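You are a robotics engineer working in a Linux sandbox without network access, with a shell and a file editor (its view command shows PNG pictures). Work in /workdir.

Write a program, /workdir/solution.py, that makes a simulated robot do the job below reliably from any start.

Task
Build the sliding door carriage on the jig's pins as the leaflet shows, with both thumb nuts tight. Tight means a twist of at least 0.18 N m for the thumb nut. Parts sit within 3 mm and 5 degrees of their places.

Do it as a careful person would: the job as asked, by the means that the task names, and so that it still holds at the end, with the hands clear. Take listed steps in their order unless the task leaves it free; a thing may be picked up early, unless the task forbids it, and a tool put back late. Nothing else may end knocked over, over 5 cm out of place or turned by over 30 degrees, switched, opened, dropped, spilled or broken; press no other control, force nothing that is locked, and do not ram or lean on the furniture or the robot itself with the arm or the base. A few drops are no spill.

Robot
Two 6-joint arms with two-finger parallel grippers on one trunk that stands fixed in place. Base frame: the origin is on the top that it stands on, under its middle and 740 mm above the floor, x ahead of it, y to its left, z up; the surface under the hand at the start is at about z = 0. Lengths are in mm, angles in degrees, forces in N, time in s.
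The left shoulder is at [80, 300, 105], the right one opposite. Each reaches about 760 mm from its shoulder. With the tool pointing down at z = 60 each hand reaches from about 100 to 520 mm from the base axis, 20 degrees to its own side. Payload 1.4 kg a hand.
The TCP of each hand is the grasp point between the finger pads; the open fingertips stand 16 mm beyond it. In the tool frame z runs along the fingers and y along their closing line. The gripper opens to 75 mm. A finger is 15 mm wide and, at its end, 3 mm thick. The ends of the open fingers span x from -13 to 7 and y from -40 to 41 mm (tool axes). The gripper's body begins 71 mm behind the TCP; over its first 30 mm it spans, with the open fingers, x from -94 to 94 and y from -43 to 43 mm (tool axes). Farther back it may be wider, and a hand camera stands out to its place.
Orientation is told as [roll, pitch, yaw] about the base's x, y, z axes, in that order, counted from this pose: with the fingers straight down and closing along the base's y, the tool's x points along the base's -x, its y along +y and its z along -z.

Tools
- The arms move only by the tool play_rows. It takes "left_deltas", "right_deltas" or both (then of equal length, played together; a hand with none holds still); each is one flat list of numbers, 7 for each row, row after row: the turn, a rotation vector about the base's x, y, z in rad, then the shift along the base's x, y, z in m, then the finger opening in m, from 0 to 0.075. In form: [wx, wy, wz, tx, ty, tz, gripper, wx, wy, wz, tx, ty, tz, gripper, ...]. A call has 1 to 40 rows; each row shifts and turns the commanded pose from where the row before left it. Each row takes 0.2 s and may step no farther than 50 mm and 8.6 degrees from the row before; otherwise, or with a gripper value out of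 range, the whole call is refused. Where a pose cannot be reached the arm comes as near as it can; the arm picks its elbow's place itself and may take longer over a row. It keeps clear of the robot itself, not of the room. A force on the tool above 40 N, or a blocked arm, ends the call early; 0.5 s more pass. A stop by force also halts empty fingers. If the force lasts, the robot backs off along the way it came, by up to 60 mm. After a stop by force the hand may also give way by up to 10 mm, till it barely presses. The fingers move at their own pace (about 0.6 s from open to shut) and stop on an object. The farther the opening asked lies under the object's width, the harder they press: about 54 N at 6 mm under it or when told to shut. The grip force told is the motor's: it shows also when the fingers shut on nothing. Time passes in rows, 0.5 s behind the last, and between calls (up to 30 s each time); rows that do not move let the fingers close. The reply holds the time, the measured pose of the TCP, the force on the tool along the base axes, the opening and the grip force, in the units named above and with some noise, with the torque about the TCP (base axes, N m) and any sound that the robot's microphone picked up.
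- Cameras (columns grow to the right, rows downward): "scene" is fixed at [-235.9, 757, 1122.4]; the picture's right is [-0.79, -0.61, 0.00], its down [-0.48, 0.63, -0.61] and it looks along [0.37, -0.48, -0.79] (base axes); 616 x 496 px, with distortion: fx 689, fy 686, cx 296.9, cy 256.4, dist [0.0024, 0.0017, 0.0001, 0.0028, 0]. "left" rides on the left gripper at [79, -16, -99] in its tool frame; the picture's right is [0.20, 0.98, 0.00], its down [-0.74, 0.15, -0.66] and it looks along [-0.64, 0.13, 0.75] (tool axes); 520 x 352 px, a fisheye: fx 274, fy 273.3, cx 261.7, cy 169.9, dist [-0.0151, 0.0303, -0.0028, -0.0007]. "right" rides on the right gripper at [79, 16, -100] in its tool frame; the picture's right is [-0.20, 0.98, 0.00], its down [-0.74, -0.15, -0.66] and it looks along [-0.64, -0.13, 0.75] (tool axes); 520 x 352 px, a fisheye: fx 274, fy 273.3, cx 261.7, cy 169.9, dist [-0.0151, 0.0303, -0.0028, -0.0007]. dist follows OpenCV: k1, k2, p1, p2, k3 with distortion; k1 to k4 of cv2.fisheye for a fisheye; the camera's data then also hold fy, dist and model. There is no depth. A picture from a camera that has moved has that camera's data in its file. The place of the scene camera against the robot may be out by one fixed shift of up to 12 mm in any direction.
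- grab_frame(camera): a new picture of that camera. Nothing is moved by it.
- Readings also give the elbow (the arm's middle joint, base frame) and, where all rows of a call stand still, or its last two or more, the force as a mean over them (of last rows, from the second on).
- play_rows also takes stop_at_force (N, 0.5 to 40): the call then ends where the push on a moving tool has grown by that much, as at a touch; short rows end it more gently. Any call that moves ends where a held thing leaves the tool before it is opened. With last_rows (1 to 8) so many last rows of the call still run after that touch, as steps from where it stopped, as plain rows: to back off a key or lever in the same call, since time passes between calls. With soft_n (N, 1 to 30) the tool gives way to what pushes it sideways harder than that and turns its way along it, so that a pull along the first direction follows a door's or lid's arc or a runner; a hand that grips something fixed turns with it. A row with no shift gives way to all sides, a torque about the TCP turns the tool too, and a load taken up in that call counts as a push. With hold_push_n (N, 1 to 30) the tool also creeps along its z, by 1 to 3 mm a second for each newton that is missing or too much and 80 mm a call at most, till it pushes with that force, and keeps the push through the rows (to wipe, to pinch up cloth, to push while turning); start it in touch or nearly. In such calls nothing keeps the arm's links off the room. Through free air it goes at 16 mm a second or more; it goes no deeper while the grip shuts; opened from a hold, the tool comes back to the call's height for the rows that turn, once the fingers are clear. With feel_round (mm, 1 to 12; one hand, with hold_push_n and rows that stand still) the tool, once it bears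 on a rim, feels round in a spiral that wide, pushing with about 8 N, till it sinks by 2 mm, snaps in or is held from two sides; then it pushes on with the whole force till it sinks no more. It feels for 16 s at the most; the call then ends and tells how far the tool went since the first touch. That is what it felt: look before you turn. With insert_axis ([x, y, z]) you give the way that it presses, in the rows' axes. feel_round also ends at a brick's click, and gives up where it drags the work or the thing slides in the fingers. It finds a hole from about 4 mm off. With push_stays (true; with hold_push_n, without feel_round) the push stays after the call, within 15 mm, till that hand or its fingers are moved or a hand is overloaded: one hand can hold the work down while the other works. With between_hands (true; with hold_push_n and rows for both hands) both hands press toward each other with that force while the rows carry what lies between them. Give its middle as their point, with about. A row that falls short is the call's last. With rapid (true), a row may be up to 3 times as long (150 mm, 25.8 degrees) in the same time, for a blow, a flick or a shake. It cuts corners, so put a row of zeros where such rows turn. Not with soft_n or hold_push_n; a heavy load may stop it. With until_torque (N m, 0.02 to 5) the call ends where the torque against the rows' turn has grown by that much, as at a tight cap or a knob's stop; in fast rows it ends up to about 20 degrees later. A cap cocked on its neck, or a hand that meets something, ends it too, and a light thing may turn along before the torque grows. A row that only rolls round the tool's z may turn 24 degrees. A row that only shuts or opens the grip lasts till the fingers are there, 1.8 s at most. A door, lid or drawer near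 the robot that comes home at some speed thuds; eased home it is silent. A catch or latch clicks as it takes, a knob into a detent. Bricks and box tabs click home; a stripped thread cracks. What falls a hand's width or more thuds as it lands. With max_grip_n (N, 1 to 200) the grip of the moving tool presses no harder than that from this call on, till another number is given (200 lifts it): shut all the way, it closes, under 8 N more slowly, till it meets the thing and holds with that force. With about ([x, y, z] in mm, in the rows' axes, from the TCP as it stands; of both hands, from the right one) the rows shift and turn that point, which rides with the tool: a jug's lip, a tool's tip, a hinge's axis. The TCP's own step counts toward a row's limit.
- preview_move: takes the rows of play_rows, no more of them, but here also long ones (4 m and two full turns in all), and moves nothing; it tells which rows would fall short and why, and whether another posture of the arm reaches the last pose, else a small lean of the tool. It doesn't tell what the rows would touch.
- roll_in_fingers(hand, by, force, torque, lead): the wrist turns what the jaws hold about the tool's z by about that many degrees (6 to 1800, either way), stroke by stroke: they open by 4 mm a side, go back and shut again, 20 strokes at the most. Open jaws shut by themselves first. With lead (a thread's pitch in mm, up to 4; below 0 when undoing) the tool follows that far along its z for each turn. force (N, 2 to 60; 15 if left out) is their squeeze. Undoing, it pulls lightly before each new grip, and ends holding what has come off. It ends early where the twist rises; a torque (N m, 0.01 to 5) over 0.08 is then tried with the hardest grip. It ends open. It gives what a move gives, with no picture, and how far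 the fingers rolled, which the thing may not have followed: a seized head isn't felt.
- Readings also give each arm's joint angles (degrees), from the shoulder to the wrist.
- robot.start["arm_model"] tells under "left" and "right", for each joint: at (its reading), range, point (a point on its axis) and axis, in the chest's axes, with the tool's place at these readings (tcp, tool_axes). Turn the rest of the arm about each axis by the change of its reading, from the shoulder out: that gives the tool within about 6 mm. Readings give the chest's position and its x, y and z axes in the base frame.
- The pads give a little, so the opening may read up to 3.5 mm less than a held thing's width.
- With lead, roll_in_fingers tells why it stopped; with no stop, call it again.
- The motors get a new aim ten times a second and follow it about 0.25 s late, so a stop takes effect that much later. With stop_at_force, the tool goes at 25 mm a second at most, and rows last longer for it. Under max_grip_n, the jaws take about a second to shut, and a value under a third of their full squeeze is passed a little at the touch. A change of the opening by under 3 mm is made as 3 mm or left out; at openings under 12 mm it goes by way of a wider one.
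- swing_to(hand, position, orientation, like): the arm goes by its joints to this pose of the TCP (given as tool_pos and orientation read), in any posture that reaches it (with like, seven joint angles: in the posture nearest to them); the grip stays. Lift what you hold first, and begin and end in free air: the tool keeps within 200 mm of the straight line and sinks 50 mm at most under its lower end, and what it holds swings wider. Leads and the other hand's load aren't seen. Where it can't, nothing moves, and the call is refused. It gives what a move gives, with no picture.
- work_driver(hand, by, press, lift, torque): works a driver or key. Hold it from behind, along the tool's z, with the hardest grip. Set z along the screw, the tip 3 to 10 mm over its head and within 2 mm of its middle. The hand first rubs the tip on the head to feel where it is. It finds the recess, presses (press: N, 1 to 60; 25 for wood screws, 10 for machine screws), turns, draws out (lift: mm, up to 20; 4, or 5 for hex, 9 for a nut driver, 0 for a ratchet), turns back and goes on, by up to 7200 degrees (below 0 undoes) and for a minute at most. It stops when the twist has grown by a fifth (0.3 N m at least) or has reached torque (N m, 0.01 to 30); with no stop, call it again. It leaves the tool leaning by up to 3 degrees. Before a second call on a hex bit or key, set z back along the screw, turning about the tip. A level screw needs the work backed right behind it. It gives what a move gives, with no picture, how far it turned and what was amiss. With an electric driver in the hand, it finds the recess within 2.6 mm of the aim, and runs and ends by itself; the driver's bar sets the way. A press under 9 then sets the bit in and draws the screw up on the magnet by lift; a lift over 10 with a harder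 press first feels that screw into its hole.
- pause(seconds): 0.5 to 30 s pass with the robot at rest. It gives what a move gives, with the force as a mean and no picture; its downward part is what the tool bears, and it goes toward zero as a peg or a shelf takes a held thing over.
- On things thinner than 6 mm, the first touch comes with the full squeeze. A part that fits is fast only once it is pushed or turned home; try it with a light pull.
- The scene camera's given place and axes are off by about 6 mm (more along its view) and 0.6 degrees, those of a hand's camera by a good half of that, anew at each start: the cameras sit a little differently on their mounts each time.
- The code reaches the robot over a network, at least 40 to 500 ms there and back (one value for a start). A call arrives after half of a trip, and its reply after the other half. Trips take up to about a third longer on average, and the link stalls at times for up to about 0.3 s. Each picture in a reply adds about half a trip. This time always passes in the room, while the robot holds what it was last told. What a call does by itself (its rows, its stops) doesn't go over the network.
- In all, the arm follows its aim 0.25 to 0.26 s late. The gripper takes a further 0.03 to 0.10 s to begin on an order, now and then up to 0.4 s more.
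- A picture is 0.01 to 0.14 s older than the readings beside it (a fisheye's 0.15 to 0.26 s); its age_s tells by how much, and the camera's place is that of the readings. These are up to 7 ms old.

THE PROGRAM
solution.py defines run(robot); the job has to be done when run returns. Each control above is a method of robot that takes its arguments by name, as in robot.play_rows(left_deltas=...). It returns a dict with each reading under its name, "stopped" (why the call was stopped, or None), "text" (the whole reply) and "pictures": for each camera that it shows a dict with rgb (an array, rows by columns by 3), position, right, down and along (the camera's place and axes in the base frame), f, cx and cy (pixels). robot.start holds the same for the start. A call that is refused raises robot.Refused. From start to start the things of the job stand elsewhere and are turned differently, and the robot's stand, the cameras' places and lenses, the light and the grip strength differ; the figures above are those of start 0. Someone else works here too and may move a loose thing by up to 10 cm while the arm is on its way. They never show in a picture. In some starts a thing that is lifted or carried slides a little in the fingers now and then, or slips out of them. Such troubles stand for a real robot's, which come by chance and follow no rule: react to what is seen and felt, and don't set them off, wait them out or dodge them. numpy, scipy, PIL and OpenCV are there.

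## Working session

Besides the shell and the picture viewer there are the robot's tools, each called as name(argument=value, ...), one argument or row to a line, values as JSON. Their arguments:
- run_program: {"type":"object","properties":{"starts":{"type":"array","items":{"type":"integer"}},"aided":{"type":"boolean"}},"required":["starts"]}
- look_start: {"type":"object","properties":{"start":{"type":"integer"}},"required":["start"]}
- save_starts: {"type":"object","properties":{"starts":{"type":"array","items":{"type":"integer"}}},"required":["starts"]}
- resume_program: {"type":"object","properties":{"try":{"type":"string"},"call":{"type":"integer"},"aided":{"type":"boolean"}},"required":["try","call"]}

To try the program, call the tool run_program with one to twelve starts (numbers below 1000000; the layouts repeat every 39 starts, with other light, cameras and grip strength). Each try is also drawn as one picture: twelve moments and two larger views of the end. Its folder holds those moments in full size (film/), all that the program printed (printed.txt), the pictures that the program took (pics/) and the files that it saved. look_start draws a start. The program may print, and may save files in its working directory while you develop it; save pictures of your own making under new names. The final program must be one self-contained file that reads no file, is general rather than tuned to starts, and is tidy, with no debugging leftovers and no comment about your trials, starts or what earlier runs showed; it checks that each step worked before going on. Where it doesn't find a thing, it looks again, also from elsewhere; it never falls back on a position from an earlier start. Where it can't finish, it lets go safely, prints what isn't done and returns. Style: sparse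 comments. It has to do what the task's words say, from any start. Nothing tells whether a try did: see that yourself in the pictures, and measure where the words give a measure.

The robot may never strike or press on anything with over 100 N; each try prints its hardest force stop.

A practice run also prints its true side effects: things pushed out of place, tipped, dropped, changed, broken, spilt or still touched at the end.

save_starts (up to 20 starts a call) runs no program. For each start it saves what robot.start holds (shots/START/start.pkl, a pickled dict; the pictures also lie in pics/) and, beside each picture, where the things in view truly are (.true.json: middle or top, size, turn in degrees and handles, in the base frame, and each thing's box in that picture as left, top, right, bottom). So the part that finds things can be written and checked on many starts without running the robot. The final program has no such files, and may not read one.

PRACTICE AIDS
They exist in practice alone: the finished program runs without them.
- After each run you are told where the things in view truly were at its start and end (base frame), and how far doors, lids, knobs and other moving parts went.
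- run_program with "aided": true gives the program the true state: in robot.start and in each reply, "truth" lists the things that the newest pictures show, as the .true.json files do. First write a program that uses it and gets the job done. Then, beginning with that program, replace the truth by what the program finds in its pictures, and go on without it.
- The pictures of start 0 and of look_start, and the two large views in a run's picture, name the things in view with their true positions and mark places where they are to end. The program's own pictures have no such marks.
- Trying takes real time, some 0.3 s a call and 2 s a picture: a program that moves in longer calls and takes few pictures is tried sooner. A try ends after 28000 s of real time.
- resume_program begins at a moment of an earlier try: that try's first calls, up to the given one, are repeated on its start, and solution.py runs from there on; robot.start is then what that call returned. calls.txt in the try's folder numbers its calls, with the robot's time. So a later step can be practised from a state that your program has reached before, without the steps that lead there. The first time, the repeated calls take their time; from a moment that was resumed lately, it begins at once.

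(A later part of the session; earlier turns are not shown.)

View /workdir/runs/038_start3012/film.png

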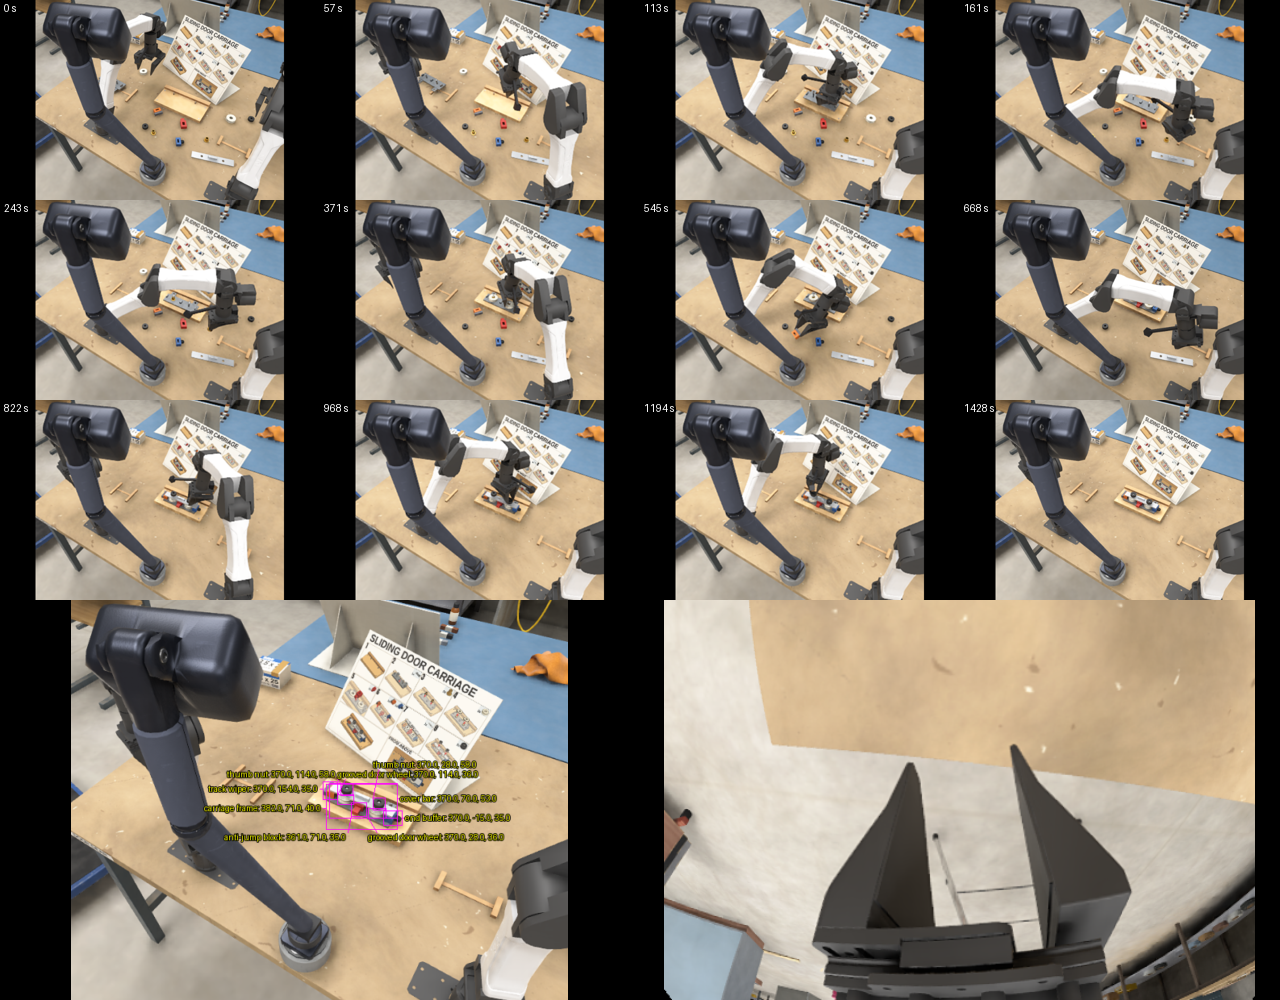

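run_program(
  starts=[4030,4032,4033,4035,4036,4038,4039,4040],
)

```text
start 4030: the program ran to its end; ended at 1563 s after 1094 calls; force stops 0; side effects: none; picture: runs/039_start4030/film.png
truly, at the start (base frame, mm): carriage frame middle [280.0, 182.0, 22.0], turned 89.0 degrees; axle bush middle [516.0, 451.0, 10.0], turned 16.0 degrees; grooved door wheel middle [378.0, 229.0, 8.0], turned -122.0 degrees; axle bush middle [263.0, -328.0, 10.0], turned 119.0 degrees; grooved door wheel middle [595.0, -231.0, 8.0], turned 25.0 degrees; anti-jump block middle [359.0, -220.0, 9.0], turned 80.0 degrees; end buffer middle [519.0, -243.0, 9.0], turned -48.0 degrees; track wiper middle [466.0, 286.0, 9.0], turned -7.0 degrees; cover bar middle [216.0, -141.0, 9.0], turned 59.0 degrees; thumb nut middle [495.0, 122.0, 8.0], turned 49.0 degrees; leaflet middle [664.0, 61.0, 133.0], turned -100.0 degrees
truly, at the end (base frame, mm): carriage frame middle [382.0, 71.0, 40.0], turned -90.0 degrees; grooved door wheel middle [371.0, 114.0, 36.0], turned 149.0 degrees; grooved door wheel middle [370.0, 29.0, 36.0], turned 55.0 degrees; anti-jump block middle [361.0, 71.0, 35.0], turned -91.0 degrees; end buffer middle [369.0, -14.0, 35.0], turned -90.0 degrees; track wiper middle [371.0, 155.0, 35.0], turned -90.0 degrees; cover bar middle [370.0, 71.0, 53.0], turned 89.0 degrees; thumb nut middle [370.0, 114.0, 58.0], turned -98.0 degrees; thumb nut middle [370.0, 28.0, 58.0], turned 171.0 degrees
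Mishap while fitting the block: the right arm was stopped: stopped in row 8 (right hand): the held thing left the tool; the commanded pose is now the measured one

start 4032: the program ran to its end; ended at 1436 s after 1055 calls; force stops 0; side effects: none; picture: runs/039_start4032/film.png
truly, at the start (base frame, mm): carriage frame middle [227.0, 357.0, 22.0], turned -121.0 degrees; axle bush middle [160.0, 156.0, 10.0], turned 23.0 degrees; grooved door wheel middle [258.0, 161.0, 8.0], turned -160.0 degrees; axle bush middle [414.0, -174.0, 10.0], turned -42.0 degrees; grooved door wheel middle [246.0, -44.0, 8.0], turned -19.0 degrees; anti-jump block middle [491.0, -364.0, 9.0], turned -176.0 degrees; end buffer middle [399.0, -229.0, 9.0], turned 107.0 degrees; track wiper middle [255.0, 72.0, 9.0], turned -15.0 degrees; cover bar middle [384.0, -397.0, 9.0], turned -40.0 degrees; thumb nut middle [516.0, 343.0, 8.0], turned -29.0 degrees; thumb nut middle [480.0, -157.0, 8.0], turned -6.0 degrees; leaflet middle [647.0, -108.0, 133.0], turned -92.0 degrees; taped screw carton middle [750.0, 510.0, 30.0], turned -84.0 degrees
truly, at the end (base frame, mm): carriage frame middle [382.0, -30.0, 40.0], turned -90.0 degrees; grooved door wheel middle [371.0, 13.0, 36.0], turned -177.0 degrees; grooved door wheel middle [369.0, -73.0, 36.0], turned -19.0 degrees; anti-jump block middle [361.0, -30.0, 35.0], turned -91.0 degrees; end buffer middle [369.0, -116.0, 35.0], turned -91.0 degrees; track wiper middle [370.0, 53.0, 35.0], turned -91.0 degrees; cover bar middle [370.0, -30.0, 53.0], turned 89.0 degrees; thumb nut middle [370.0, 13.0, 58.0], turned 80.0 degrees; thumb nut middle [370.0, -73.0, 58.0], turned -52.0 degrees
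Mishap while fitting the buffer: the right arm was stopped: stopped in row 8 (right hand): the held thing left the tool; the commanded pose is now the measured one
Mishap while fitting the buffer: the right arm was stopped: out of reach

start 4033: the program ran to its end; ended at 1563 s after 1079 calls; force stops 0; side effects: none; picture: runs/039_start4033/film.png
truly, at the start (base frame, mm): carriage frame middle [154.0, -34.0, 22.0], turned 116.0 degrees; axle bush middle [484.0, 222.0, 10.0], turned 14.0 degrees; grooved door wheel middle [201.0, 211.0, 8.0], turned -60.0 degrees; axle bush middle [476.0, -357.0, 10.0], turned 148.0 degrees; grooved door wheel middle [590.0, -436.0, 8.0], turned -166.0 degrees; anti-jump block middle [491.0, -266.0, 9.0], turned -32.0 degrees; end buffer middle [219.0, -191.0, 9.0], turned -143.0 degrees; track wiper middle [524.0, 117.0, 9.0], turned 92.0 degrees; cover bar middle [291.0, -501.0, 19.0], turned -84.0 degrees; thumb nut middle [455.0, 36.0, 8.0], turned 39.0 degrees; thumb nut middle [286.0, -86.0, 8.0], turned -47.0 degrees; leaflet middle [656.0, -172.0, 133.0], turned -94.0 degrees; taped screw carton middle [750.0, 310.0, 30.0], turned -84.0 degrees
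truly, at the end (base frame, mm): carriage frame middle [382.0, -229.0, 40.0], turned -90.0 degrees; end buffer middle [369.0, -315.0, 35.0], turned -90.0 degrees; track wiper middle [371.0, -146.0, 35.0], turned -91.0 degrees; thumb nut middle [370.0, -272.0, 58.0], turned 115.0 degrees
Mishap while fitting the frame: the right arm was stopped: stopped in row 2 (right hand): the held thing left the tool; the commanded pose is now the measured one

start 4035: the program ran to its end; ended at 1427 s after 934 calls; force stops 0; side effects: none; picture: runs/039_start4035/film.png
truly, at the start (base frame, mm): carriage frame middle [526.0, 520.0, 22.0], turned 168.0 degrees; axle bush middle [210.0, 352.0, 10.0], turned -136.0 degrees; grooved door wheel middle [295.0, 198.0, 8.0], turned -94.0 degrees; axle bush middle [308.0, 55.0, 10.0], turned 150.0 degrees; grooved door wheel middle [433.0, -217.0, 8.0], turned -6.0 degrees; anti-jump block middle [354.0, -137.0, 9.0], turned -75.0 degrees; end buffer middle [209.0, -168.0, 9.0], turned -178.0 degrees; track wiper middle [314.0, 333.0, 9.0], turned -62.0 degrees; cover bar middle [187.0, -32.0, 9.0], turned 47.0 degrees; thumb nut middle [248.0, 278.0, 8.0], turned 15.0 degrees; leaflet middle [669.0, 217.0, 133.0], turned -100.0 degrees
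truly, at the end (base frame, mm): carriage frame middle [382.0, 171.0, 40.0], turned -90.0 degrees; grooved door wheel middle [369.0, 128.0, 36.0], turned -139.0 degrees; grooved door wheel middle [370.0, 214.0, 36.0], turned 70.0 degrees; anti-jump block middle [361.0, 171.0, 35.0], turned -90.0 degrees; end buffer middle [369.0, 85.0, 35.0], turned -91.0 degrees; track wiper middle [371.0, 254.0, 35.0], turned -89.0 degrees; cover bar middle [370.0, 171.0, 53.0], turned 89.0 degrees; thumb nut middle [370.0, 128.0, 58.0], turned 122.0 degrees; thumb nut middle [370.0, 214.0, 58.0], turned -28.0 degrees

start 4036: the program ran to its end; ended at 1404 s after 998 calls; force stops 0; side effects: none; picture: runs/039_start4036/film.png
truly, at the start (base frame, mm): carriage frame middle [361.0, 701.0, 22.0], turned -30.0 degrees; axle bush middle [513.0, 396.0, 10.0], turned 166.0 degrees; grooved door wheel middle [133.0, 598.0, 8.0], turned -180.0 degrees; axle bush middle [298.0, 187.0, 10.0], turned 154.0 degrees; grooved door wheel middle [485.0, 23.0, 8.0], turned 180.0 degrees; anti-jump block middle [359.0, -48.0, 9.0], turned 122.0 degrees; end buffer middle [517.0, 268.0, 9.0], turned 165.0 degrees; track wiper middle [212.0, 299.0, 9.0], turned -148.0 degrees; cover bar middle [139.0, 111.0, 9.0], turned 17.0 degrees; thumb nut middle [421.0, 579.0, 8.0], turned 118.0 degrees; thumb nut middle [369.0, 52.0, 8.0], turned -58.0 degrees; leaflet middle [672.0, 244.0, 133.0], turned -86.0 degrees
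truly, at the end (base frame, mm): carriage frame middle [382.0, 271.0, 40.0], turned -90.0 degrees; grooved door wheel middle [369.0, 228.0, 36.0], turned 59.0 degrees; grooved door wheel middle [370.0, 313.0, 36.0], turned -91.0 degrees; anti-jump block middle [361.0, 271.0, 35.0], turned -90.0 degrees; end buffer middle [369.0, 185.0, 35.0], turned -91.0 degrees; track wiper middle [371.0, 354.0, 35.0], turned -91.0 degrees; cover bar middle [370.0, 270.0, 53.0], turned -91.0 degrees; thumb nut middle [370.0, 314.0, 58.0], turned 165.0 degrees; thumb nut middle [370.0, 228.0, 58.0], turned -73.0 degrees

start 4038: the program ran to its end; ended at 1346 s after 1025 calls; force stops 0; side effects: none; picture: runs/039_start4038/film.png
truly, at the start (base frame, mm): carriage frame middle [154.0, 60.0, 22.0], turned -123.0 degrees; axle bush middle [307.0, 156.0, 10.0], turned 149.0 degrees; grooved door wheel middle [546.0, 365.0, 8.0], turned -63.0 degrees; axle bush middle [342.0, -335.0, 10.0], turned 110.0 degrees; grooved door wheel middle [169.0, -141.0, 8.0], turned -32.0 degrees; anti-jump block middle [481.0, -433.0, 9.0], turned -60.0 degrees; end buffer middle [411.0, -384.0, 9.0], turned 132.0 degrees; track wiper middle [487.0, 77.0, 9.0], turned 102.0 degrees; cover bar middle [434.0, -211.0, 9.0], turned -118.0 degrees; thumb nut middle [279.0, -31.0, 8.0], turned 39.0 degrees; thumb nut middle [285.0, -153.0, 8.0], turned -79.0 degrees; leaflet middle [646.0, -84.0, 133.0], turned -86.0 degrees; taped screw carton middle [750.0, 510.0, 30.0], turned -84.0 degrees
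truly, at the end (base frame, mm): carriage frame middle [382.0, -30.0, 40.0], turned -90.0 degrees; axle bush middle [370.0, 13.0, 35.0], turned 132.0 degrees; grooved door wheel middle [369.0, -73.0, 36.0], turned -108.0 degrees; axle bush middle [370.0, -73.0, 35.0], turned 155.0 degrees; grooved door wheel middle [370.0, 13.0, 36.0], turned -3.0 degrees; anti-jump block middle [361.0, -30.0, 35.0], turned -90.0 degrees; end buffer middle [369.0, -115.0, 35.0], turned -91.0 degrees; track wiper middle [370.0, 53.0, 35.0], turned -90.0 degrees; cover bar middle [370.0, -30.0, 53.0], turned -91.0 degrees; thumb nut middle [370.0, -73.0, 58.0], turned -21.0 degrees; thumb nut middle [370.0, 13.0, 58.0], turned 16.0 degrees

start 4039: the program ran to its end; ended at 1533 s after 1206 calls; force stops 0; side effects: none; picture: runs/039_start4039/film.png
truly, at the start (base frame, mm): carriage frame middle [238.0, 365.0, 22.0], turned -164.0 degrees; axle bush middle [461.0, 37.0, 10.0], turned -19.0 degrees; grooved door wheel middle [177.0, 136.0, 8.0], turned -117.0 degrees; axle bush middle [315.0, -171.0, 10.0], turned 36.0 degrees; grooved door wheel middle [285.0, 19.0, 8.0], turned -146.0 degrees; anti-jump block middle [218.0, -323.0, 9.0], turned -48.0 degrees; end buffer middle [433.0, -317.0, 9.0], turned 52.0 degrees; track wiper middle [530.0, 421.0, 9.0], turned 171.0 degrees; cover bar middle [179.0, -164.0, 9.0], turned 7.0 degrees; thumb nut middle [441.0, 110.0, 8.0], turned -167.0 degrees; thumb nut middle [416.0, -397.0, 8.0], turned -97.0 degrees; leaflet middle [655.0, -96.0, 133.0], turned -79.0 degrees; taped screw carton middle [750.0, 510.0, 30.0], turned -84.0 degrees
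truly, at the end (base frame, mm): carriage frame middle [382.0, -30.0, 40.0], turned -90.0 degrees; grooved door wheel middle [369.0, -73.0, 36.0], turned -103.0 degrees; grooved door wheel middle [370.0, 14.0, 36.0], turned -152.0 degrees; anti-jump block middle [361.0, -29.0, 35.0], turned -91.0 degrees; end buffer middle [369.0, -115.0, 35.0], turned -91.0 degrees; track wiper middle [371.0, 54.0, 35.0], turned -92.0 degrees; cover bar middle [370.0, -29.0, 53.0], turned 89.0 degrees; thumb nut middle [370.0, 14.0, 58.0], turned 5.0 degrees; thumb nut middle [370.0, -72.0, 58.0], turned -84.0 degrees
Mishap while fitting the bush: the grip missed

start 4040: the program ran to its end; ended at 1622 s after 1012 calls; force stops 0; side effects: none; picture: runs/039_start4040/film.png
truly, at the start (base frame, mm): carriage frame middle [231.0, 103.0, 22.0], turned 111.0 degrees; axle bush middle [462.0, 383.0, 10.0], turned 8.0 degrees; grooved door wheel middle [485.0, 270.0, 8.0], turned -171.0 degrees; axle bush middle [333.0, -187.0, 10.0], turned 78.0 degrees; grooved door wheel middle [395.0, -199.0, 8.0], turned 140.0 degrees; anti-jump block middle [407.0, -415.0, 9.0], turned -120.0 degrees; end buffer middle [492.0, 34.0, 9.0], turned 48.0 degrees; track wiper middle [396.0, 137.0, 9.0], turned -28.0 degrees; cover bar middle [142.0, -127.0, 9.0], turned -63.0 degrees; thumb nut middle [186.0, 301.0, 8.0], turned 34.0 degrees; thumb nut middle [496.0, -326.0, 8.0], turned 176.0 degrees; leaflet middle [638.0, -39.0, 133.0], turned -91.0 degrees; taped screw carton middle [750.0, 510.0, 30.0], turned -84.0 degrees
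truly, at the end (base frame, mm): carriage frame middle [382.0, -30.0, 40.0], turned -90.0 degrees; grooved door wheel middle [370.0, 13.0, 36.0], turned 143.0 degrees; grooved door wheel middle [369.0, -73.0, 36.0], turned 167.0 degrees; anti-jump block middle [361.0, -30.0, 35.0], turned -90.0 degrees; end buffer middle [369.0, -115.0, 35.0], turned -90.0 degrees; track wiper middle [371.0, 54.0, 35.0], turned -91.0 degrees; cover bar middle [370.0, -30.0, 53.0], turned -91.0 degrees; thumb nut middle [370.0, 13.0, 58.0], turned -70.0 degrees; thumb nut middle [370.0, -73.0, 58.0], turned 173.0 degrees
```

View /workdir/runs/039_start4033/film.png

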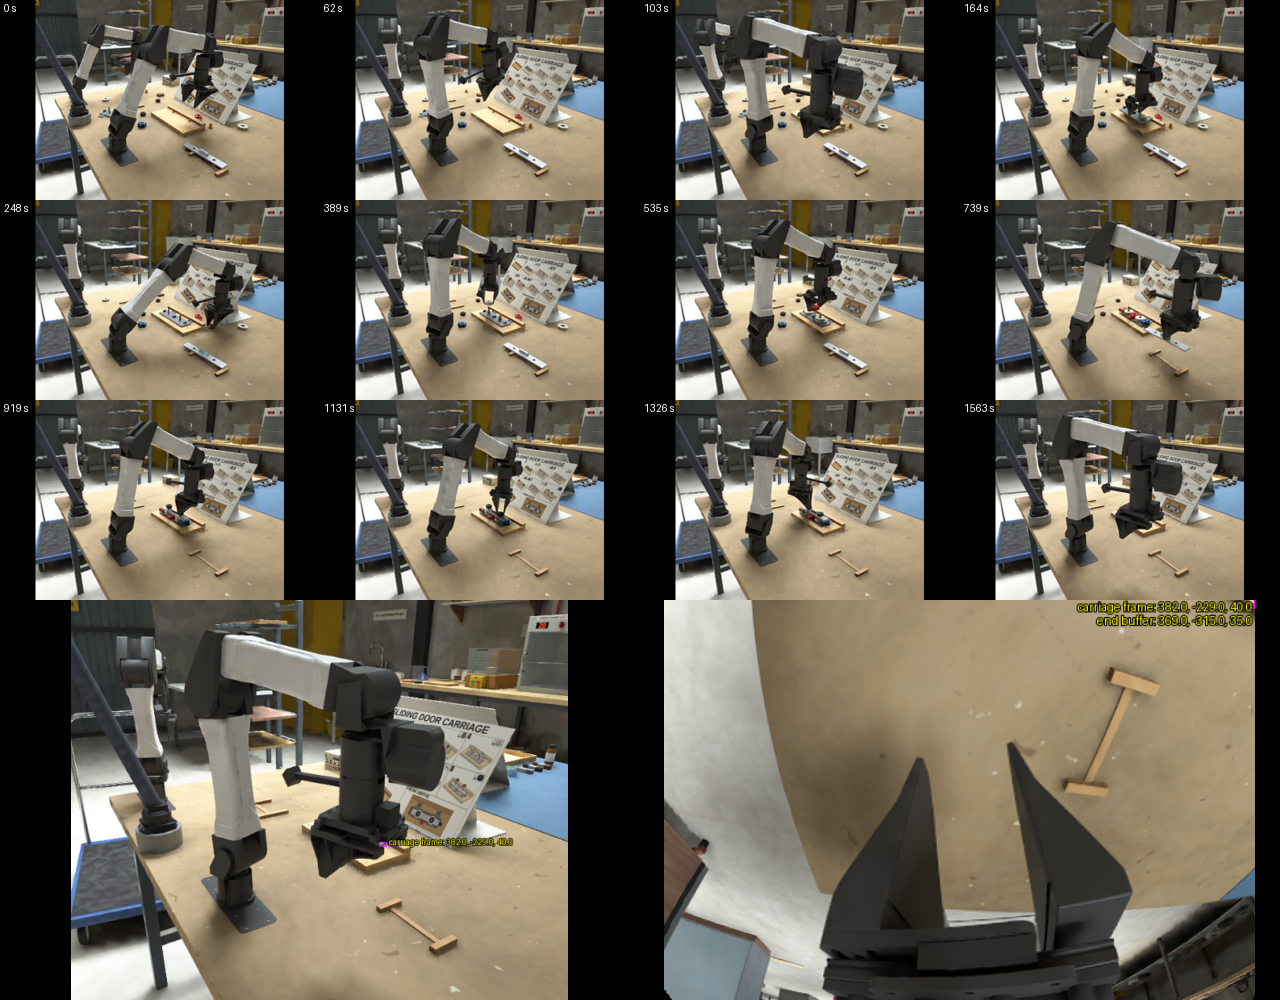

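```bash
cd /workdir && cmp solution.py old/final_038.py && cmp solution.py runs/039_start4033/solution.py && echo same; cat runs/039_start4033/printed.txt | cut -c1-200; ls runs/039_start4033/pics | tail -12; ls runs/039_start4033/film
```

```text
same
Mishap while fitting the frame: the right arm was stopped: stopped in row 2 (right hand): the held thing left the tool; the commanded pose is now the measured one
958_right.json
958_right.png
960_right.json
960_right.png
972_right.json
972_right.png
974_right.json
974_right.png
987_right.json
987_right.png
989_right.json
989_right.png
00_0s.png
01_62s.png
02_103s.png
03_164s.png
04_248s.png
05_389s.png
06_535s.png
07_739s.png
08_919s.png
09_1131s.png
10_1326s.png
11_1563s.png
```

```bash
cd /workdir && f=$(ls runs/039_start4033/pics/*.png | sort -t/ -k4 -n | tail -6); echo $f; ls runs/039_start4033/pics | grep -c true; tail -5 runs/039_start4033/calls.txt; python3 - $f <<'EOF'
import sys,cv2,numpy as np
im=[cv2.rotate(cv2.resize((255*(cv2.imread(f)/255.)**0.7).astype(np.uint8),None,fx=1.4,fy=1.4,interpolation=cv2.INTER_CUBIC),cv2.ROTATE_180) for f in (sys.argv[2],sys.argv[-1])]
cv2.imwrite('v/m.png',np.hstack(im))
EOF
```

```text
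runs/039_start4033/pics/1118_right.png runs/039_start4033/pics/1120_right.png runs/039_start4033/pics/1123_right.png runs/039_start4033/pics/1125_right.png runs/039_start4033/pics/1135_right.png runs/039_start4033/pics/1137_right.png
0
1075 1552.9 s grab_frame
1076 1554.1 s pause
1077 1554.3 s grab_frame
1078 1555.0 s preview_move
1079 1563.1 s play_rows
```

View /workdir/v/m.png

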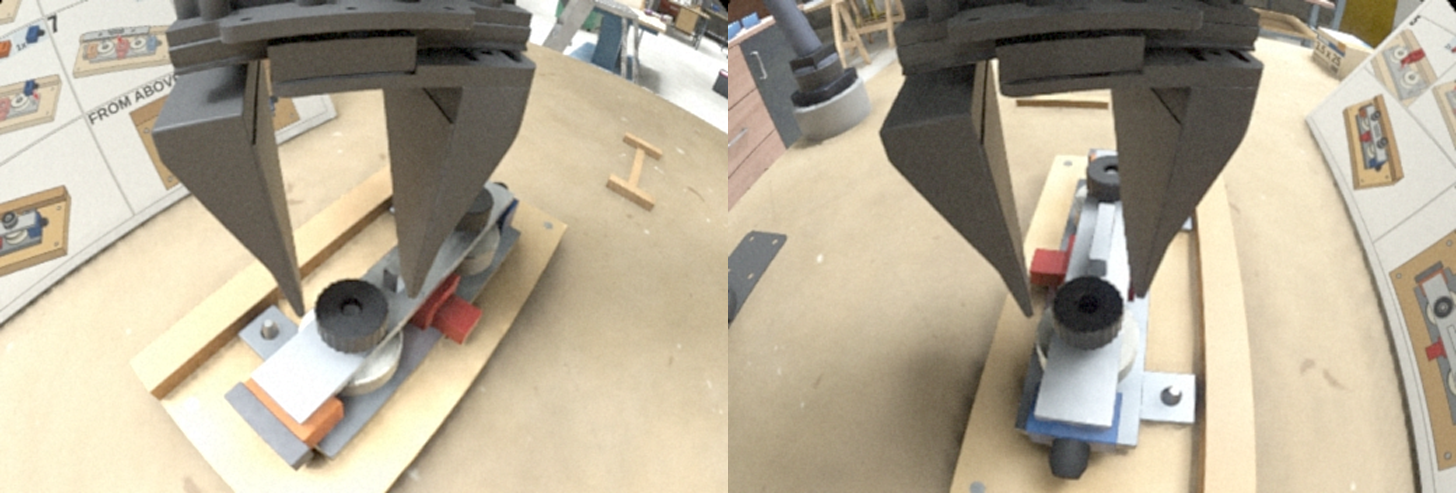

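run_program(
  starts=[5055,5056,5064,5065,5066,5067,5068,5069],
)

```text
start 5055: the program ran to its end; ended at 1347 s after 974 calls; force stops 0; side effects: none; picture: runs/040_start5055/film.png
truly, at the start (base frame, mm): carriage frame middle [188.0, -73.0, 22.0], turned -154.0 degrees; axle bush middle [309.0, 68.0, 10.0], turned 180.0 degrees; grooved door wheel middle [343.0, 339.0, 8.0], turned 153.0 degrees; axle bush middle [447.0, -478.0, 10.0], turned 123.0 degrees; grooved door wheel middle [176.0, -456.0, 8.0], turned -92.0 degrees; anti-jump block middle [429.0, -398.0, 9.0], turned -48.0 degrees; end buffer middle [190.0, -368.0, 9.0], turned 99.0 degrees; track wiper middle [471.0, -40.0, 9.0], turned -177.0 degrees; cover bar middle [193.0, -229.0, 9.0], turned 44.0 degrees; thumb nut middle [412.0, 73.0, 8.0], turned -169.0 degrees; thumb nut middle [465.0, -244.0, 8.0], turned -83.0 degrees; taped screw carton middle [750.0, 410.0, 30.0], turned -84.0 degrees; leaflet middle [624.0, -94.0, 133.0], turned -86.0 degrees
truly, at the end (base frame, mm): carriage frame middle [382.0, -129.0, 40.0], turned -90.0 degrees; axle bush middle [370.0, -86.0, 35.0], turned 127.0 degrees; grooved door wheel middle [370.0, -173.0, 36.0], turned 92.0 degrees; axle bush middle [370.0, -173.0, 35.0], turned -177.0 degrees; grooved door wheel middle [371.0, -86.0, 36.0], turned -18.0 degrees; anti-jump block middle [361.0, -129.0, 35.0], turned -91.0 degrees; end buffer middle [370.0, -215.0, 35.0], turned -90.0 degrees; track wiper middle [371.0, -46.0, 35.0], turned -91.0 degrees; cover bar middle [370.0, -129.0, 53.0], turned 89.0 degrees; thumb nut middle [370.0, -172.0, 58.0], turned 22.0 degrees; thumb nut middle [370.0, -86.0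, 58.0], turned -54.0 degrees

start 5056: the program ran to its end; ended at 1489 s after 1083 calls; force stops 0; side effects: none; picture: runs/040_start5056/film.png
truly, at the start (base frame, mm): carriage frame middle [201.0, -178.0, 22.0], turned -69.0 degrees; axle bush middle [234.0, 181.0, 10.0], turned -110.0 degrees; grooved door wheel middle [159.0, 142.0, 8.0], turned 169.0 degrees; axle bush middle [608.0, 88.0, 10.0], turned -179.0 degrees; grooved door wheel middle [653.0, -179.0, 8.0], turned 125.0 degrees; anti-jump block middle [509.0, 110.0, 9.0], turned -92.0 degrees; end buffer middle [378.0, -112.0, 9.0], turned -154.0 degrees; cover bar middle [517.0, -54.0, 15.0], turned -142.0 degrees; thumb nut middle [138.0, 62.0, 8.0], turned -167.0 degrees; thumb nut middle [387.0, 2.0, 8.0], turned -54.0 degrees; leaflet middle [417.0, 358.0, 133.0], turned 1.0 degrees
truly, at the end (base frame, mm): carriage frame middle [330.0, 82.0, 40.0], turned 0.0 degrees; grooved door wheel middle [373.0, 69.0, 36.0], turned -146.0 degrees; grooved door wheel middle [288.0, 71.0, 36.0], turned 152.0 degrees; anti-jump block middle [330.0, 61.0, 35.0], turned 0.0 degrees; end buffer middle [416.0, 69.0, 35.0], turned -1.0 degrees; track wiper middle [247.0, 71.0, 35.0], turned -1.0 degrees; cover bar middle [330.0, 70.0, 53.0], turned 180.0 degrees; thumb nut middle [287.0, 70.0, 58.0], turned -160.0 degrees; thumb nut middle [373.0, 70.0, 58.0], turned -53.0 degrees; leaflet middle [417.0, 358.0, 133.0], turned 1.0 degrees

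start 5064: the program ran to its end; ended at 1414 s after 996 calls; force stops 0; side effects: none; picture: runs/040_start5064/film.png
truly, at the start (base frame, mm): carriage frame middle [314.0, 387.0, 22.0], turned -18.0 degrees; axle bush middle [135.0, 152.0, 10.0], turned -128.0 degrees; grooved door wheel middle [330.0, 147.0, 8.0], turned -10.0 degrees; axle bush middle [468.0, -305.0, 10.0], turned -17.0 degrees; grooved door wheel middle [190.0, -146.0, 8.0], turned 170.0 degrees; anti-jump block middle [285.0, -340.0, 9.0], turned 144.0 degrees; end buffer middle [372.0, -376.0, 9.0], turned 139.0 degrees; track wiper middle [399.0, 139.0, 9.0], turned -66.0 degrees; cover bar middle [316.0, -215.0, 9.0], turned 174.0 degrees; thumb nut middle [501.0, 227.0, 8.0], turned 45.0 degrees; thumb nut middle [430.0, -79.0, 8.0], turned -145.0 degrees; leaflet middle [615.0, -23.0, 133.0], turned -88.0 degrees; taped screw carton middle [700.0, 510.0, 30.0], turned -84.0 degrees
truly, at the end (base frame, mm): carriage frame middle [332.0, -29.0, 40.0], turned -90.0 degrees; grooved door wheel middle [320.0, 13.0, 36.0], turned -31.0 degrees; grooved door wheel middle [319.0, -73.0, 36.0], turned 168.0 degrees; anti-jump block middle [311.0, -29.0, 35.0], turned -90.0 degrees; end buffer middle [320.0, -114.0, 35.0], turned -90.0 degrees; track wiper middle [321.0, 54.0, 35.0], turned -90.0 degrees; cover bar middle [320.0, -30.0, 53.0], turned -91.0 degrees; thumb nut middle [320.0, 14.0, 58.0], turned -76.0 degrees; thumb nut middle [320.0, -72.0, 58.0], turned 149.0 degrees

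start 5065: the program ran to its end; ended at 1337 s after 1053 calls; force stops 0; side effects: none; picture: runs/040_start5065/film.png
truly, at the start (base frame, mm): carriage frame middle [396.0, 561.0, 22.0], turned -77.0 degrees; axle bush middle [213.0, 485.0, 10.0], turned -34.0 degrees; grooved door wheel middle [349.0, 321.0, 8.0], turned 110.0 degrees; axle bush middle [479.0, 245.0, 10.0], turned -74.0 degrees; anti-jump block middle [294.0, 109.0, 9.0], turned 167.0 degrees; end buffer middle [363.0, -24.0, 9.0], turned -121.0 degrees; track wiper middle [549.0, 489.0, 9.0], turned 116.0 degrees; cover bar middle [182.0, -22.0, 9.0], turned -145.0 degrees; thumb nut middle [297.0, 244.0, 8.0], turned -65.0 degrees; thumb nut middle [539.0, -65.0, 8.0], turned 113.0 degrees
truly, at the end (base frame, mm): carriage frame middle [382.0, 171.0, 40.0], turned -90.0 degrees; grooved door wheel middle [370.0, 128.0, 36.0], turned 3.0 degrees; grooved door wheel middle [371.0, 214.0, 36.0], turned -10.0 degrees; anti-jump block middle [361.0, 171.0, 35.0], turned -90.0 degrees; end buffer middle [370.0, 85.0, 35.0], turned -90.0 degrees; track wiper middle [371.0, 254.0, 35.0], turned -91.0 degrees; cover bar middle [370.0, 171.0, 53.0], turned -91.0 degrees; thumb nut middle [370.0, 128.0, 58.0], turned -144.0 degrees; thumb nut middle [370.0, 214.0, 58.0], turned -98.0 degrees

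start 5066: the program ran to its end; ended at 1338 s after 1021 calls; force stops 0; side effects: none; picture: runs/040_start5066/film.png
truly, at the start (base frame, mm): carriage frame middle [300.0, 270.0, 32.0], turned -90.0 degrees; axle bush middle [195.0, 21.0, 10.0], turned -27.0 degrees; grooved door wheel middle [255.0, 125.0, 8.0], turned -55.0 degrees; axle bush middle [404.0, -253.0, 10.0], turned -41.0 degrees; grooved door wheel middle [122.0, -153.0, 8.0], turned 6.0 degrees; anti-jump block middle [423.0, -408.0, 9.0], turned -154.0 degrees; end buffer middle [198.0, -100.0, 9.0], turned 77.0 degrees; track wiper middle [493.0, 121.0, 9.0], turned 28.0 degrees; cover bar middle [191.0, -419.0, 9.0], turned -3.0 degrees; thumb nut middle [563.0, 152.0, 8.0], turned 88.0 degrees; thumb nut middle [288.0, -80.0, 8.0], turned -159.0 degrees; leaflet middle [640.0, -109.0, 133.0], turned -93.0 degrees; taped screw carton middle [750.0, 510.0, 30.0], turned -84.0 degrees
truly, at the end (base frame, mm): carriage frame middle [382.0, -29.0, 40.0], turned -90.0 degrees; grooved door wheel middle [370.0, 13.0, 36.0], turned -72.0 degrees; grooved door wheel middle [369.0, -72.0, 36.0], turned 33.0 degrees; anti-jump block middle [361.0, -29.0, 35.0], turned -91.0 degrees; end buffer middle [369.0, -115.0, 35.0], turned -91.0 degrees; track wiper middle [370.0, 54.0, 35.0], turned -90.0 degrees; cover bar middle [370.0, -30.0, 53.0], turned 89.0 degrees; thumb nut middle [370.0, 14.0, 58.0], turned -135.0 degrees; thumb nut middle [370.0, -72.0, 58.0], turned 139.0 degrees
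Mishap while fitting the frame: the left arm was stopped: stopped in row 7 (left hand): the held thing left the tool; the commanded pose is now the measured one

start 5067: the program ran to its end; ended at 1394 s after 944 calls; force stops 0; side effects: none; picture: runs/040_start5067/film.png
truly, at the start (base frame, mm): carriage frame middle [109.0, 524.0, 22.0], turned -13.0 degrees; axle bush middle [292.0, 308.0, 10.0], turned 92.0 degrees; grooved door wheel middle [245.0, 238.0, 8.0], turned 22.0 degrees; axle bush middle [269.0, -4.0, 10.0], turned -71.0 degrees; grooved door wheel middle [377.0, -290.0, 8.0], turned 66.0 degrees; anti-jump block middle [485.0, -126.0, 9.0], turned -141.0 degrees; end buffer middle [480.0, -251.0, 9.0], turned -68.0 degrees; track wiper middle [222.0, 410.0, 9.0], turned -176.0 degrees; cover bar middle [241.0, -108.0, 11.0], turned -21.0 degrees; thumb nut middle [473.0, 306.0, 8.0], turned 95.0 degrees; thumb nut middle [285.0, 115.0, 8.0], turned 39.0 degrees; leaflet middle [639.0, 172.0, 133.0], turned -81.0 degrees
truly, at the end (base frame, mm): carriage frame middle [382.0, 171.0, 40.0], turned -90.0 degrees; grooved door wheel middle [369.0, 127.0, 36.0], turned -9.0 degrees; grooved door wheel middle [370.0, 214.0, 36.0], turned 154.0 degrees; anti-jump block middle [361.0, 171.0, 35.0], turned -90.0 degrees; end buffer middle [369.0, 85.0, 35.0], turned -91.0 degrees; track wiper middle [370.0, 254.0, 35.0], turned -90.0 degrees; cover bar middle [370.0, 171.0, 53.0], turned -90.0 degrees; thumb nut middle [370.0, 214.0, 58.0], turned 62.0 degrees; thumb nut middle [370.0, 128.0, 58.0], turned 20.0 degrees

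start 5068: the program ran to its end; ended at 4937 s after 4054 calls; force stops 1, the hardest at 40 N; side effects: none; picture: runs/040_start5068/film.png
truly, at the start (base frame, mm): carriage frame middle [156.0, 611.0, 22.0], turned 43.0 degrees; axle bush middle [321.0, 428.0, 10.0], turned -67.0 degrees; grooved door wheel middle [410.0, 480.0, 8.0], turned 167.0 degrees; axle bush middle [147.0, 255.0, 10.0], turned 91.0 degrees; grooved door wheel middle [275.0, 91.0, 8.0], turned 47.0 degrees; anti-jump block middle [200.0, 62.0, 9.0], turned -157.0 degrees; end buffer middle [393.0, 123.0, 9.0], turned -94.0 degrees; track wiper middle [495.0, 573.0, 9.0], turned 4.0 degrees; cover bar middle [463.0, 34.0, 9.0], turned -95.0 degrees; thumb nut middle [247.0, 287.0, 8.0], turned 171.0 degrees; thumb nut middle [589.0, -1.0, 8.0], turned 45.0 degrees; leaflet middle [630.0, 314.0, 133.0], turned -89.0 degrees
truly, at the end (base frame, mm): carriage frame middle [382.0, 271.0, 40.0], turned -90.0 degrees; grooved door wheel middle [370.0, 314.0, 36.0], turned -157.0 degrees; grooved door wheel middle [370.0, 228.0, 36.0], turned 16.0 degrees; anti-jump block middle [361.0, 271.0, 35.0], turned -90.0 degrees; end buffer middle [370.0, 185.0, 35.0], turned -90.0 degrees; track wiper middle [370.0, 354.0, 35.0], turned -89.0 degrees; cover bar middle [370.0, 270.0, 53.0], turned -91.0 degrees; thumb nut middle [370.0, 228.0, 58.0], turned 130.0 degrees; thumb nut middle [370.0, 314.0, 58.0], turned -50.0 degrees
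Mishap while fitting the frame: the left arm was stopped: stopped in row 21 (left hand): the held thing left the tool; the commanded pose is now the measured one
Mishap while fitting the frame: the left arm was stopped: stopped in row 8 (left hand): the held thing left the tool; the commanded pose is now the measured one
Mishap while fitting the block: the left arm was stopped: stopped in row 10 (left hand): the held thing left the tool; the commanded pose is now the measured one
Mishap while fitting the nut: the grip missed
Mishap while fitting the nut: something is under the fingers
Mishap while tightening the nuts: the nut does not get tight
Mishap while tightening the nuts: the nut does not get tight
Mishap while tightening the nuts: the nut does not get tight
Mishap while tightening the nuts: the nut does not get tight
Stopped (too many mishaps). Not done: tightening the nuts.

start 5069: the program ran to its end; ended at 1613 s after 1187 calls; force stops 0; side effects: none; picture: runs/040_start5069/film.png
truly, at the start (base frame, mm): carriage frame middle [427.0, 87.0, 22.0], turned 101.0 degrees; axle bush middle [702.0, 125.0, 10.0], turned -135.0 degrees; grooved door wheel middle [761.0, -47.0, 8.0], turned -102.0 degrees; axle bush middle [212.0, -38.0, 10.0], turned -82.0 degrees; grooved door wheel middle [329.0, 87.0, 8.0], turned 21.0 degrees; anti-jump block middle [113.0, -128.0, 9.0], turned 45.0 degrees; end buffer middle [14.0, -92.0, 9.0], turned 179.0 degrees; track wiper middle [516.0, -185.0, 9.0], turned -133.0 degrees; cover bar middle [192.0, 178.0, 9.0], turned -11.0 degrees; thumb nut middle [564.0, -108.0, 8.0], turned -76.0 degrees; thumb nut middle [204.0, -229.0, 8.0], turned -109.0 degrees; leaflet middle [454.0,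 -364.0, 133.0], turned -177.0 degrees
truly, at the end (base frame, mm): carriage frame middle [370.0, -82.0, 40.0], turned 180.0 degrees; axle bush middle [413.0, -70.0, 35.0], turned -162.0 degrees; grooved door wheel middle [414.0, -70.0, 36.0], turned -71.0 degrees; axle bush middle [327.0, -69.0, 35.0], turned -96.0 degrees; grooved door wheel middle [327.0, -69.0, 36.0], turned 36.0 degrees; anti-jump block middle [370.0, -61.0, 35.0], turned 180.0 degrees; end buffer middle [284.0, -69.0, 35.0], turned 180.0 degrees; track wiper middle [453.0, -71.0, 35.0], turned 180.0 degrees; cover bar middle [370.0, -70.0, 53.0], turned 0.0 degrees; thumb nut middle [413.0, -70.0, 58.0], turned -85.0 degrees; thumb nut middle [327.0, -70.0, 58.0], turned -153.0 degrees; leaflet middle [475.0, -605.0, 133.0], turned -150.0 degrees
```

```bash
cd /workdir && cmp solution.py old/final_038.py && echo same; ls runs/040_start5069/film; cat runs/040_start5069/printed.txt | head; grep -n -i -E "stop|force" runs/040_start5068/calls.txt | head
```

```text
same
00_0s.png
01_57s.png
02_108s.png
03_174s.png
04_257s.png
05_392s.png
06_535s.png
07_700s.png
08_864s.png
09_1066s.png
10_1312s.png
11_1613s.png
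```

View /workdir/runs/040_start5069/film.png

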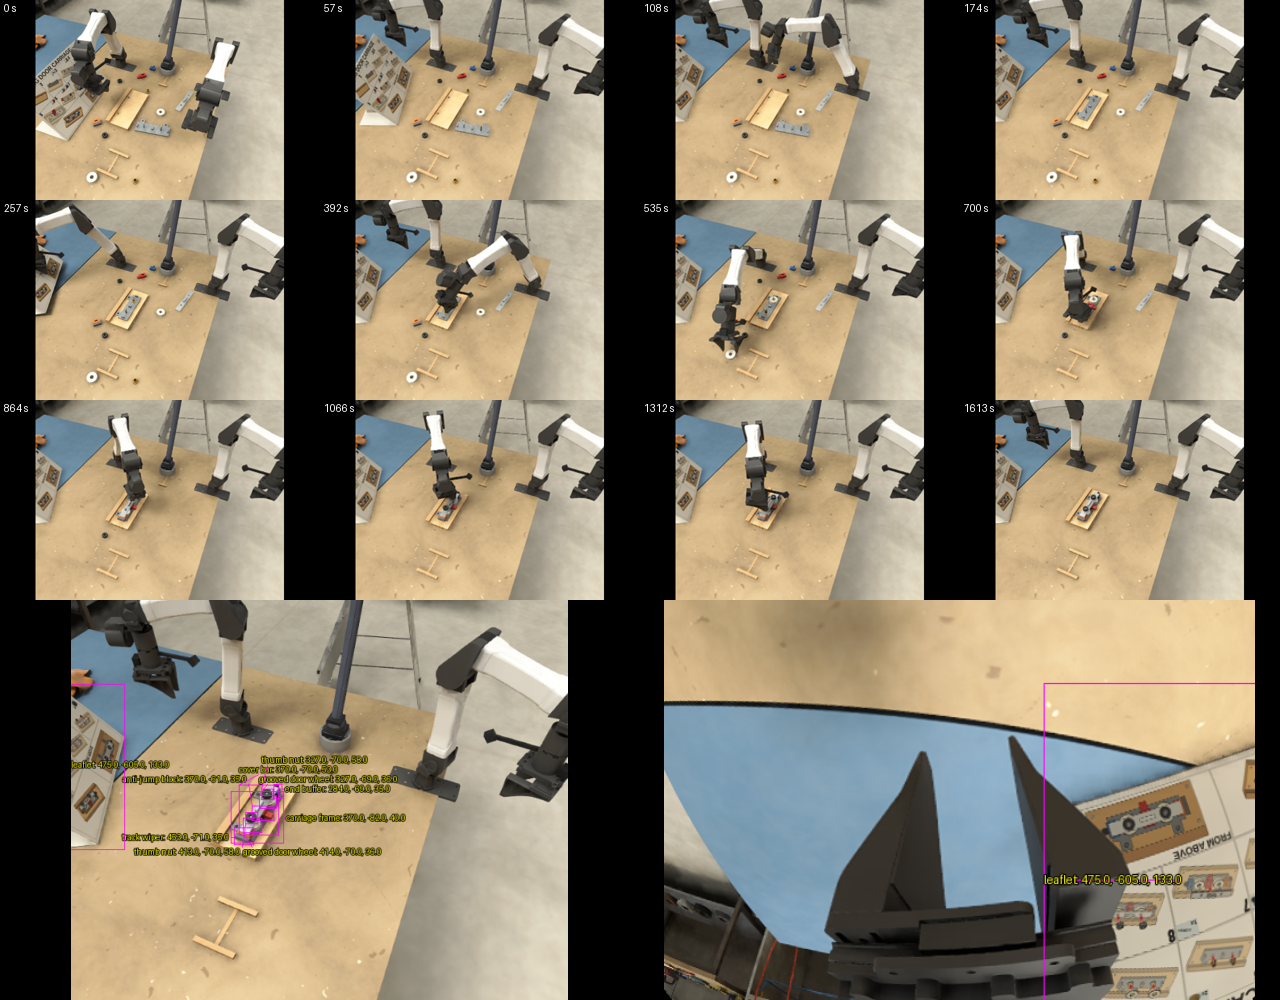

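View /workdir/runs/040_start5068/film.png

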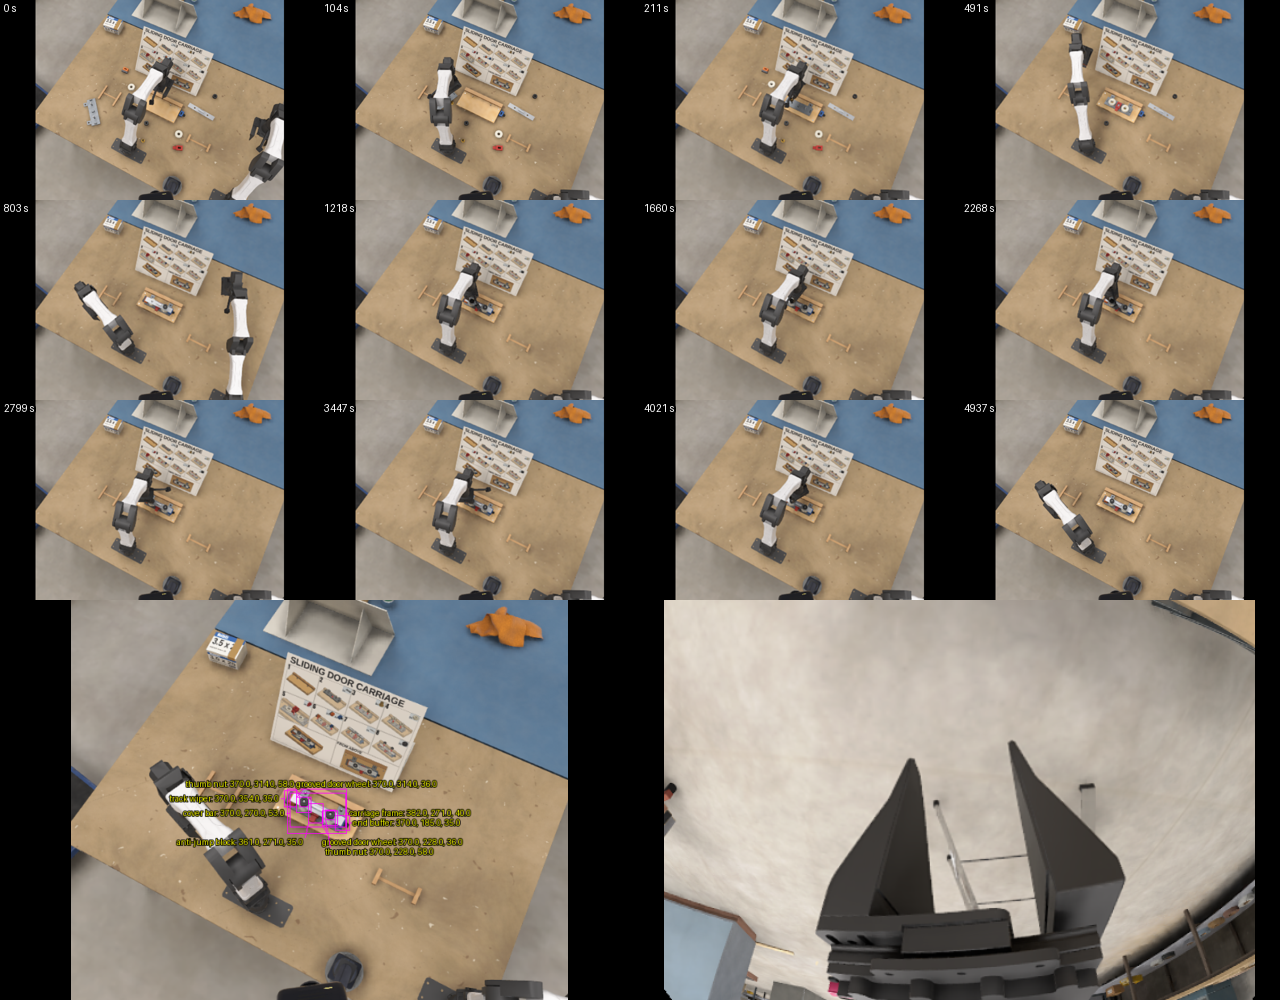

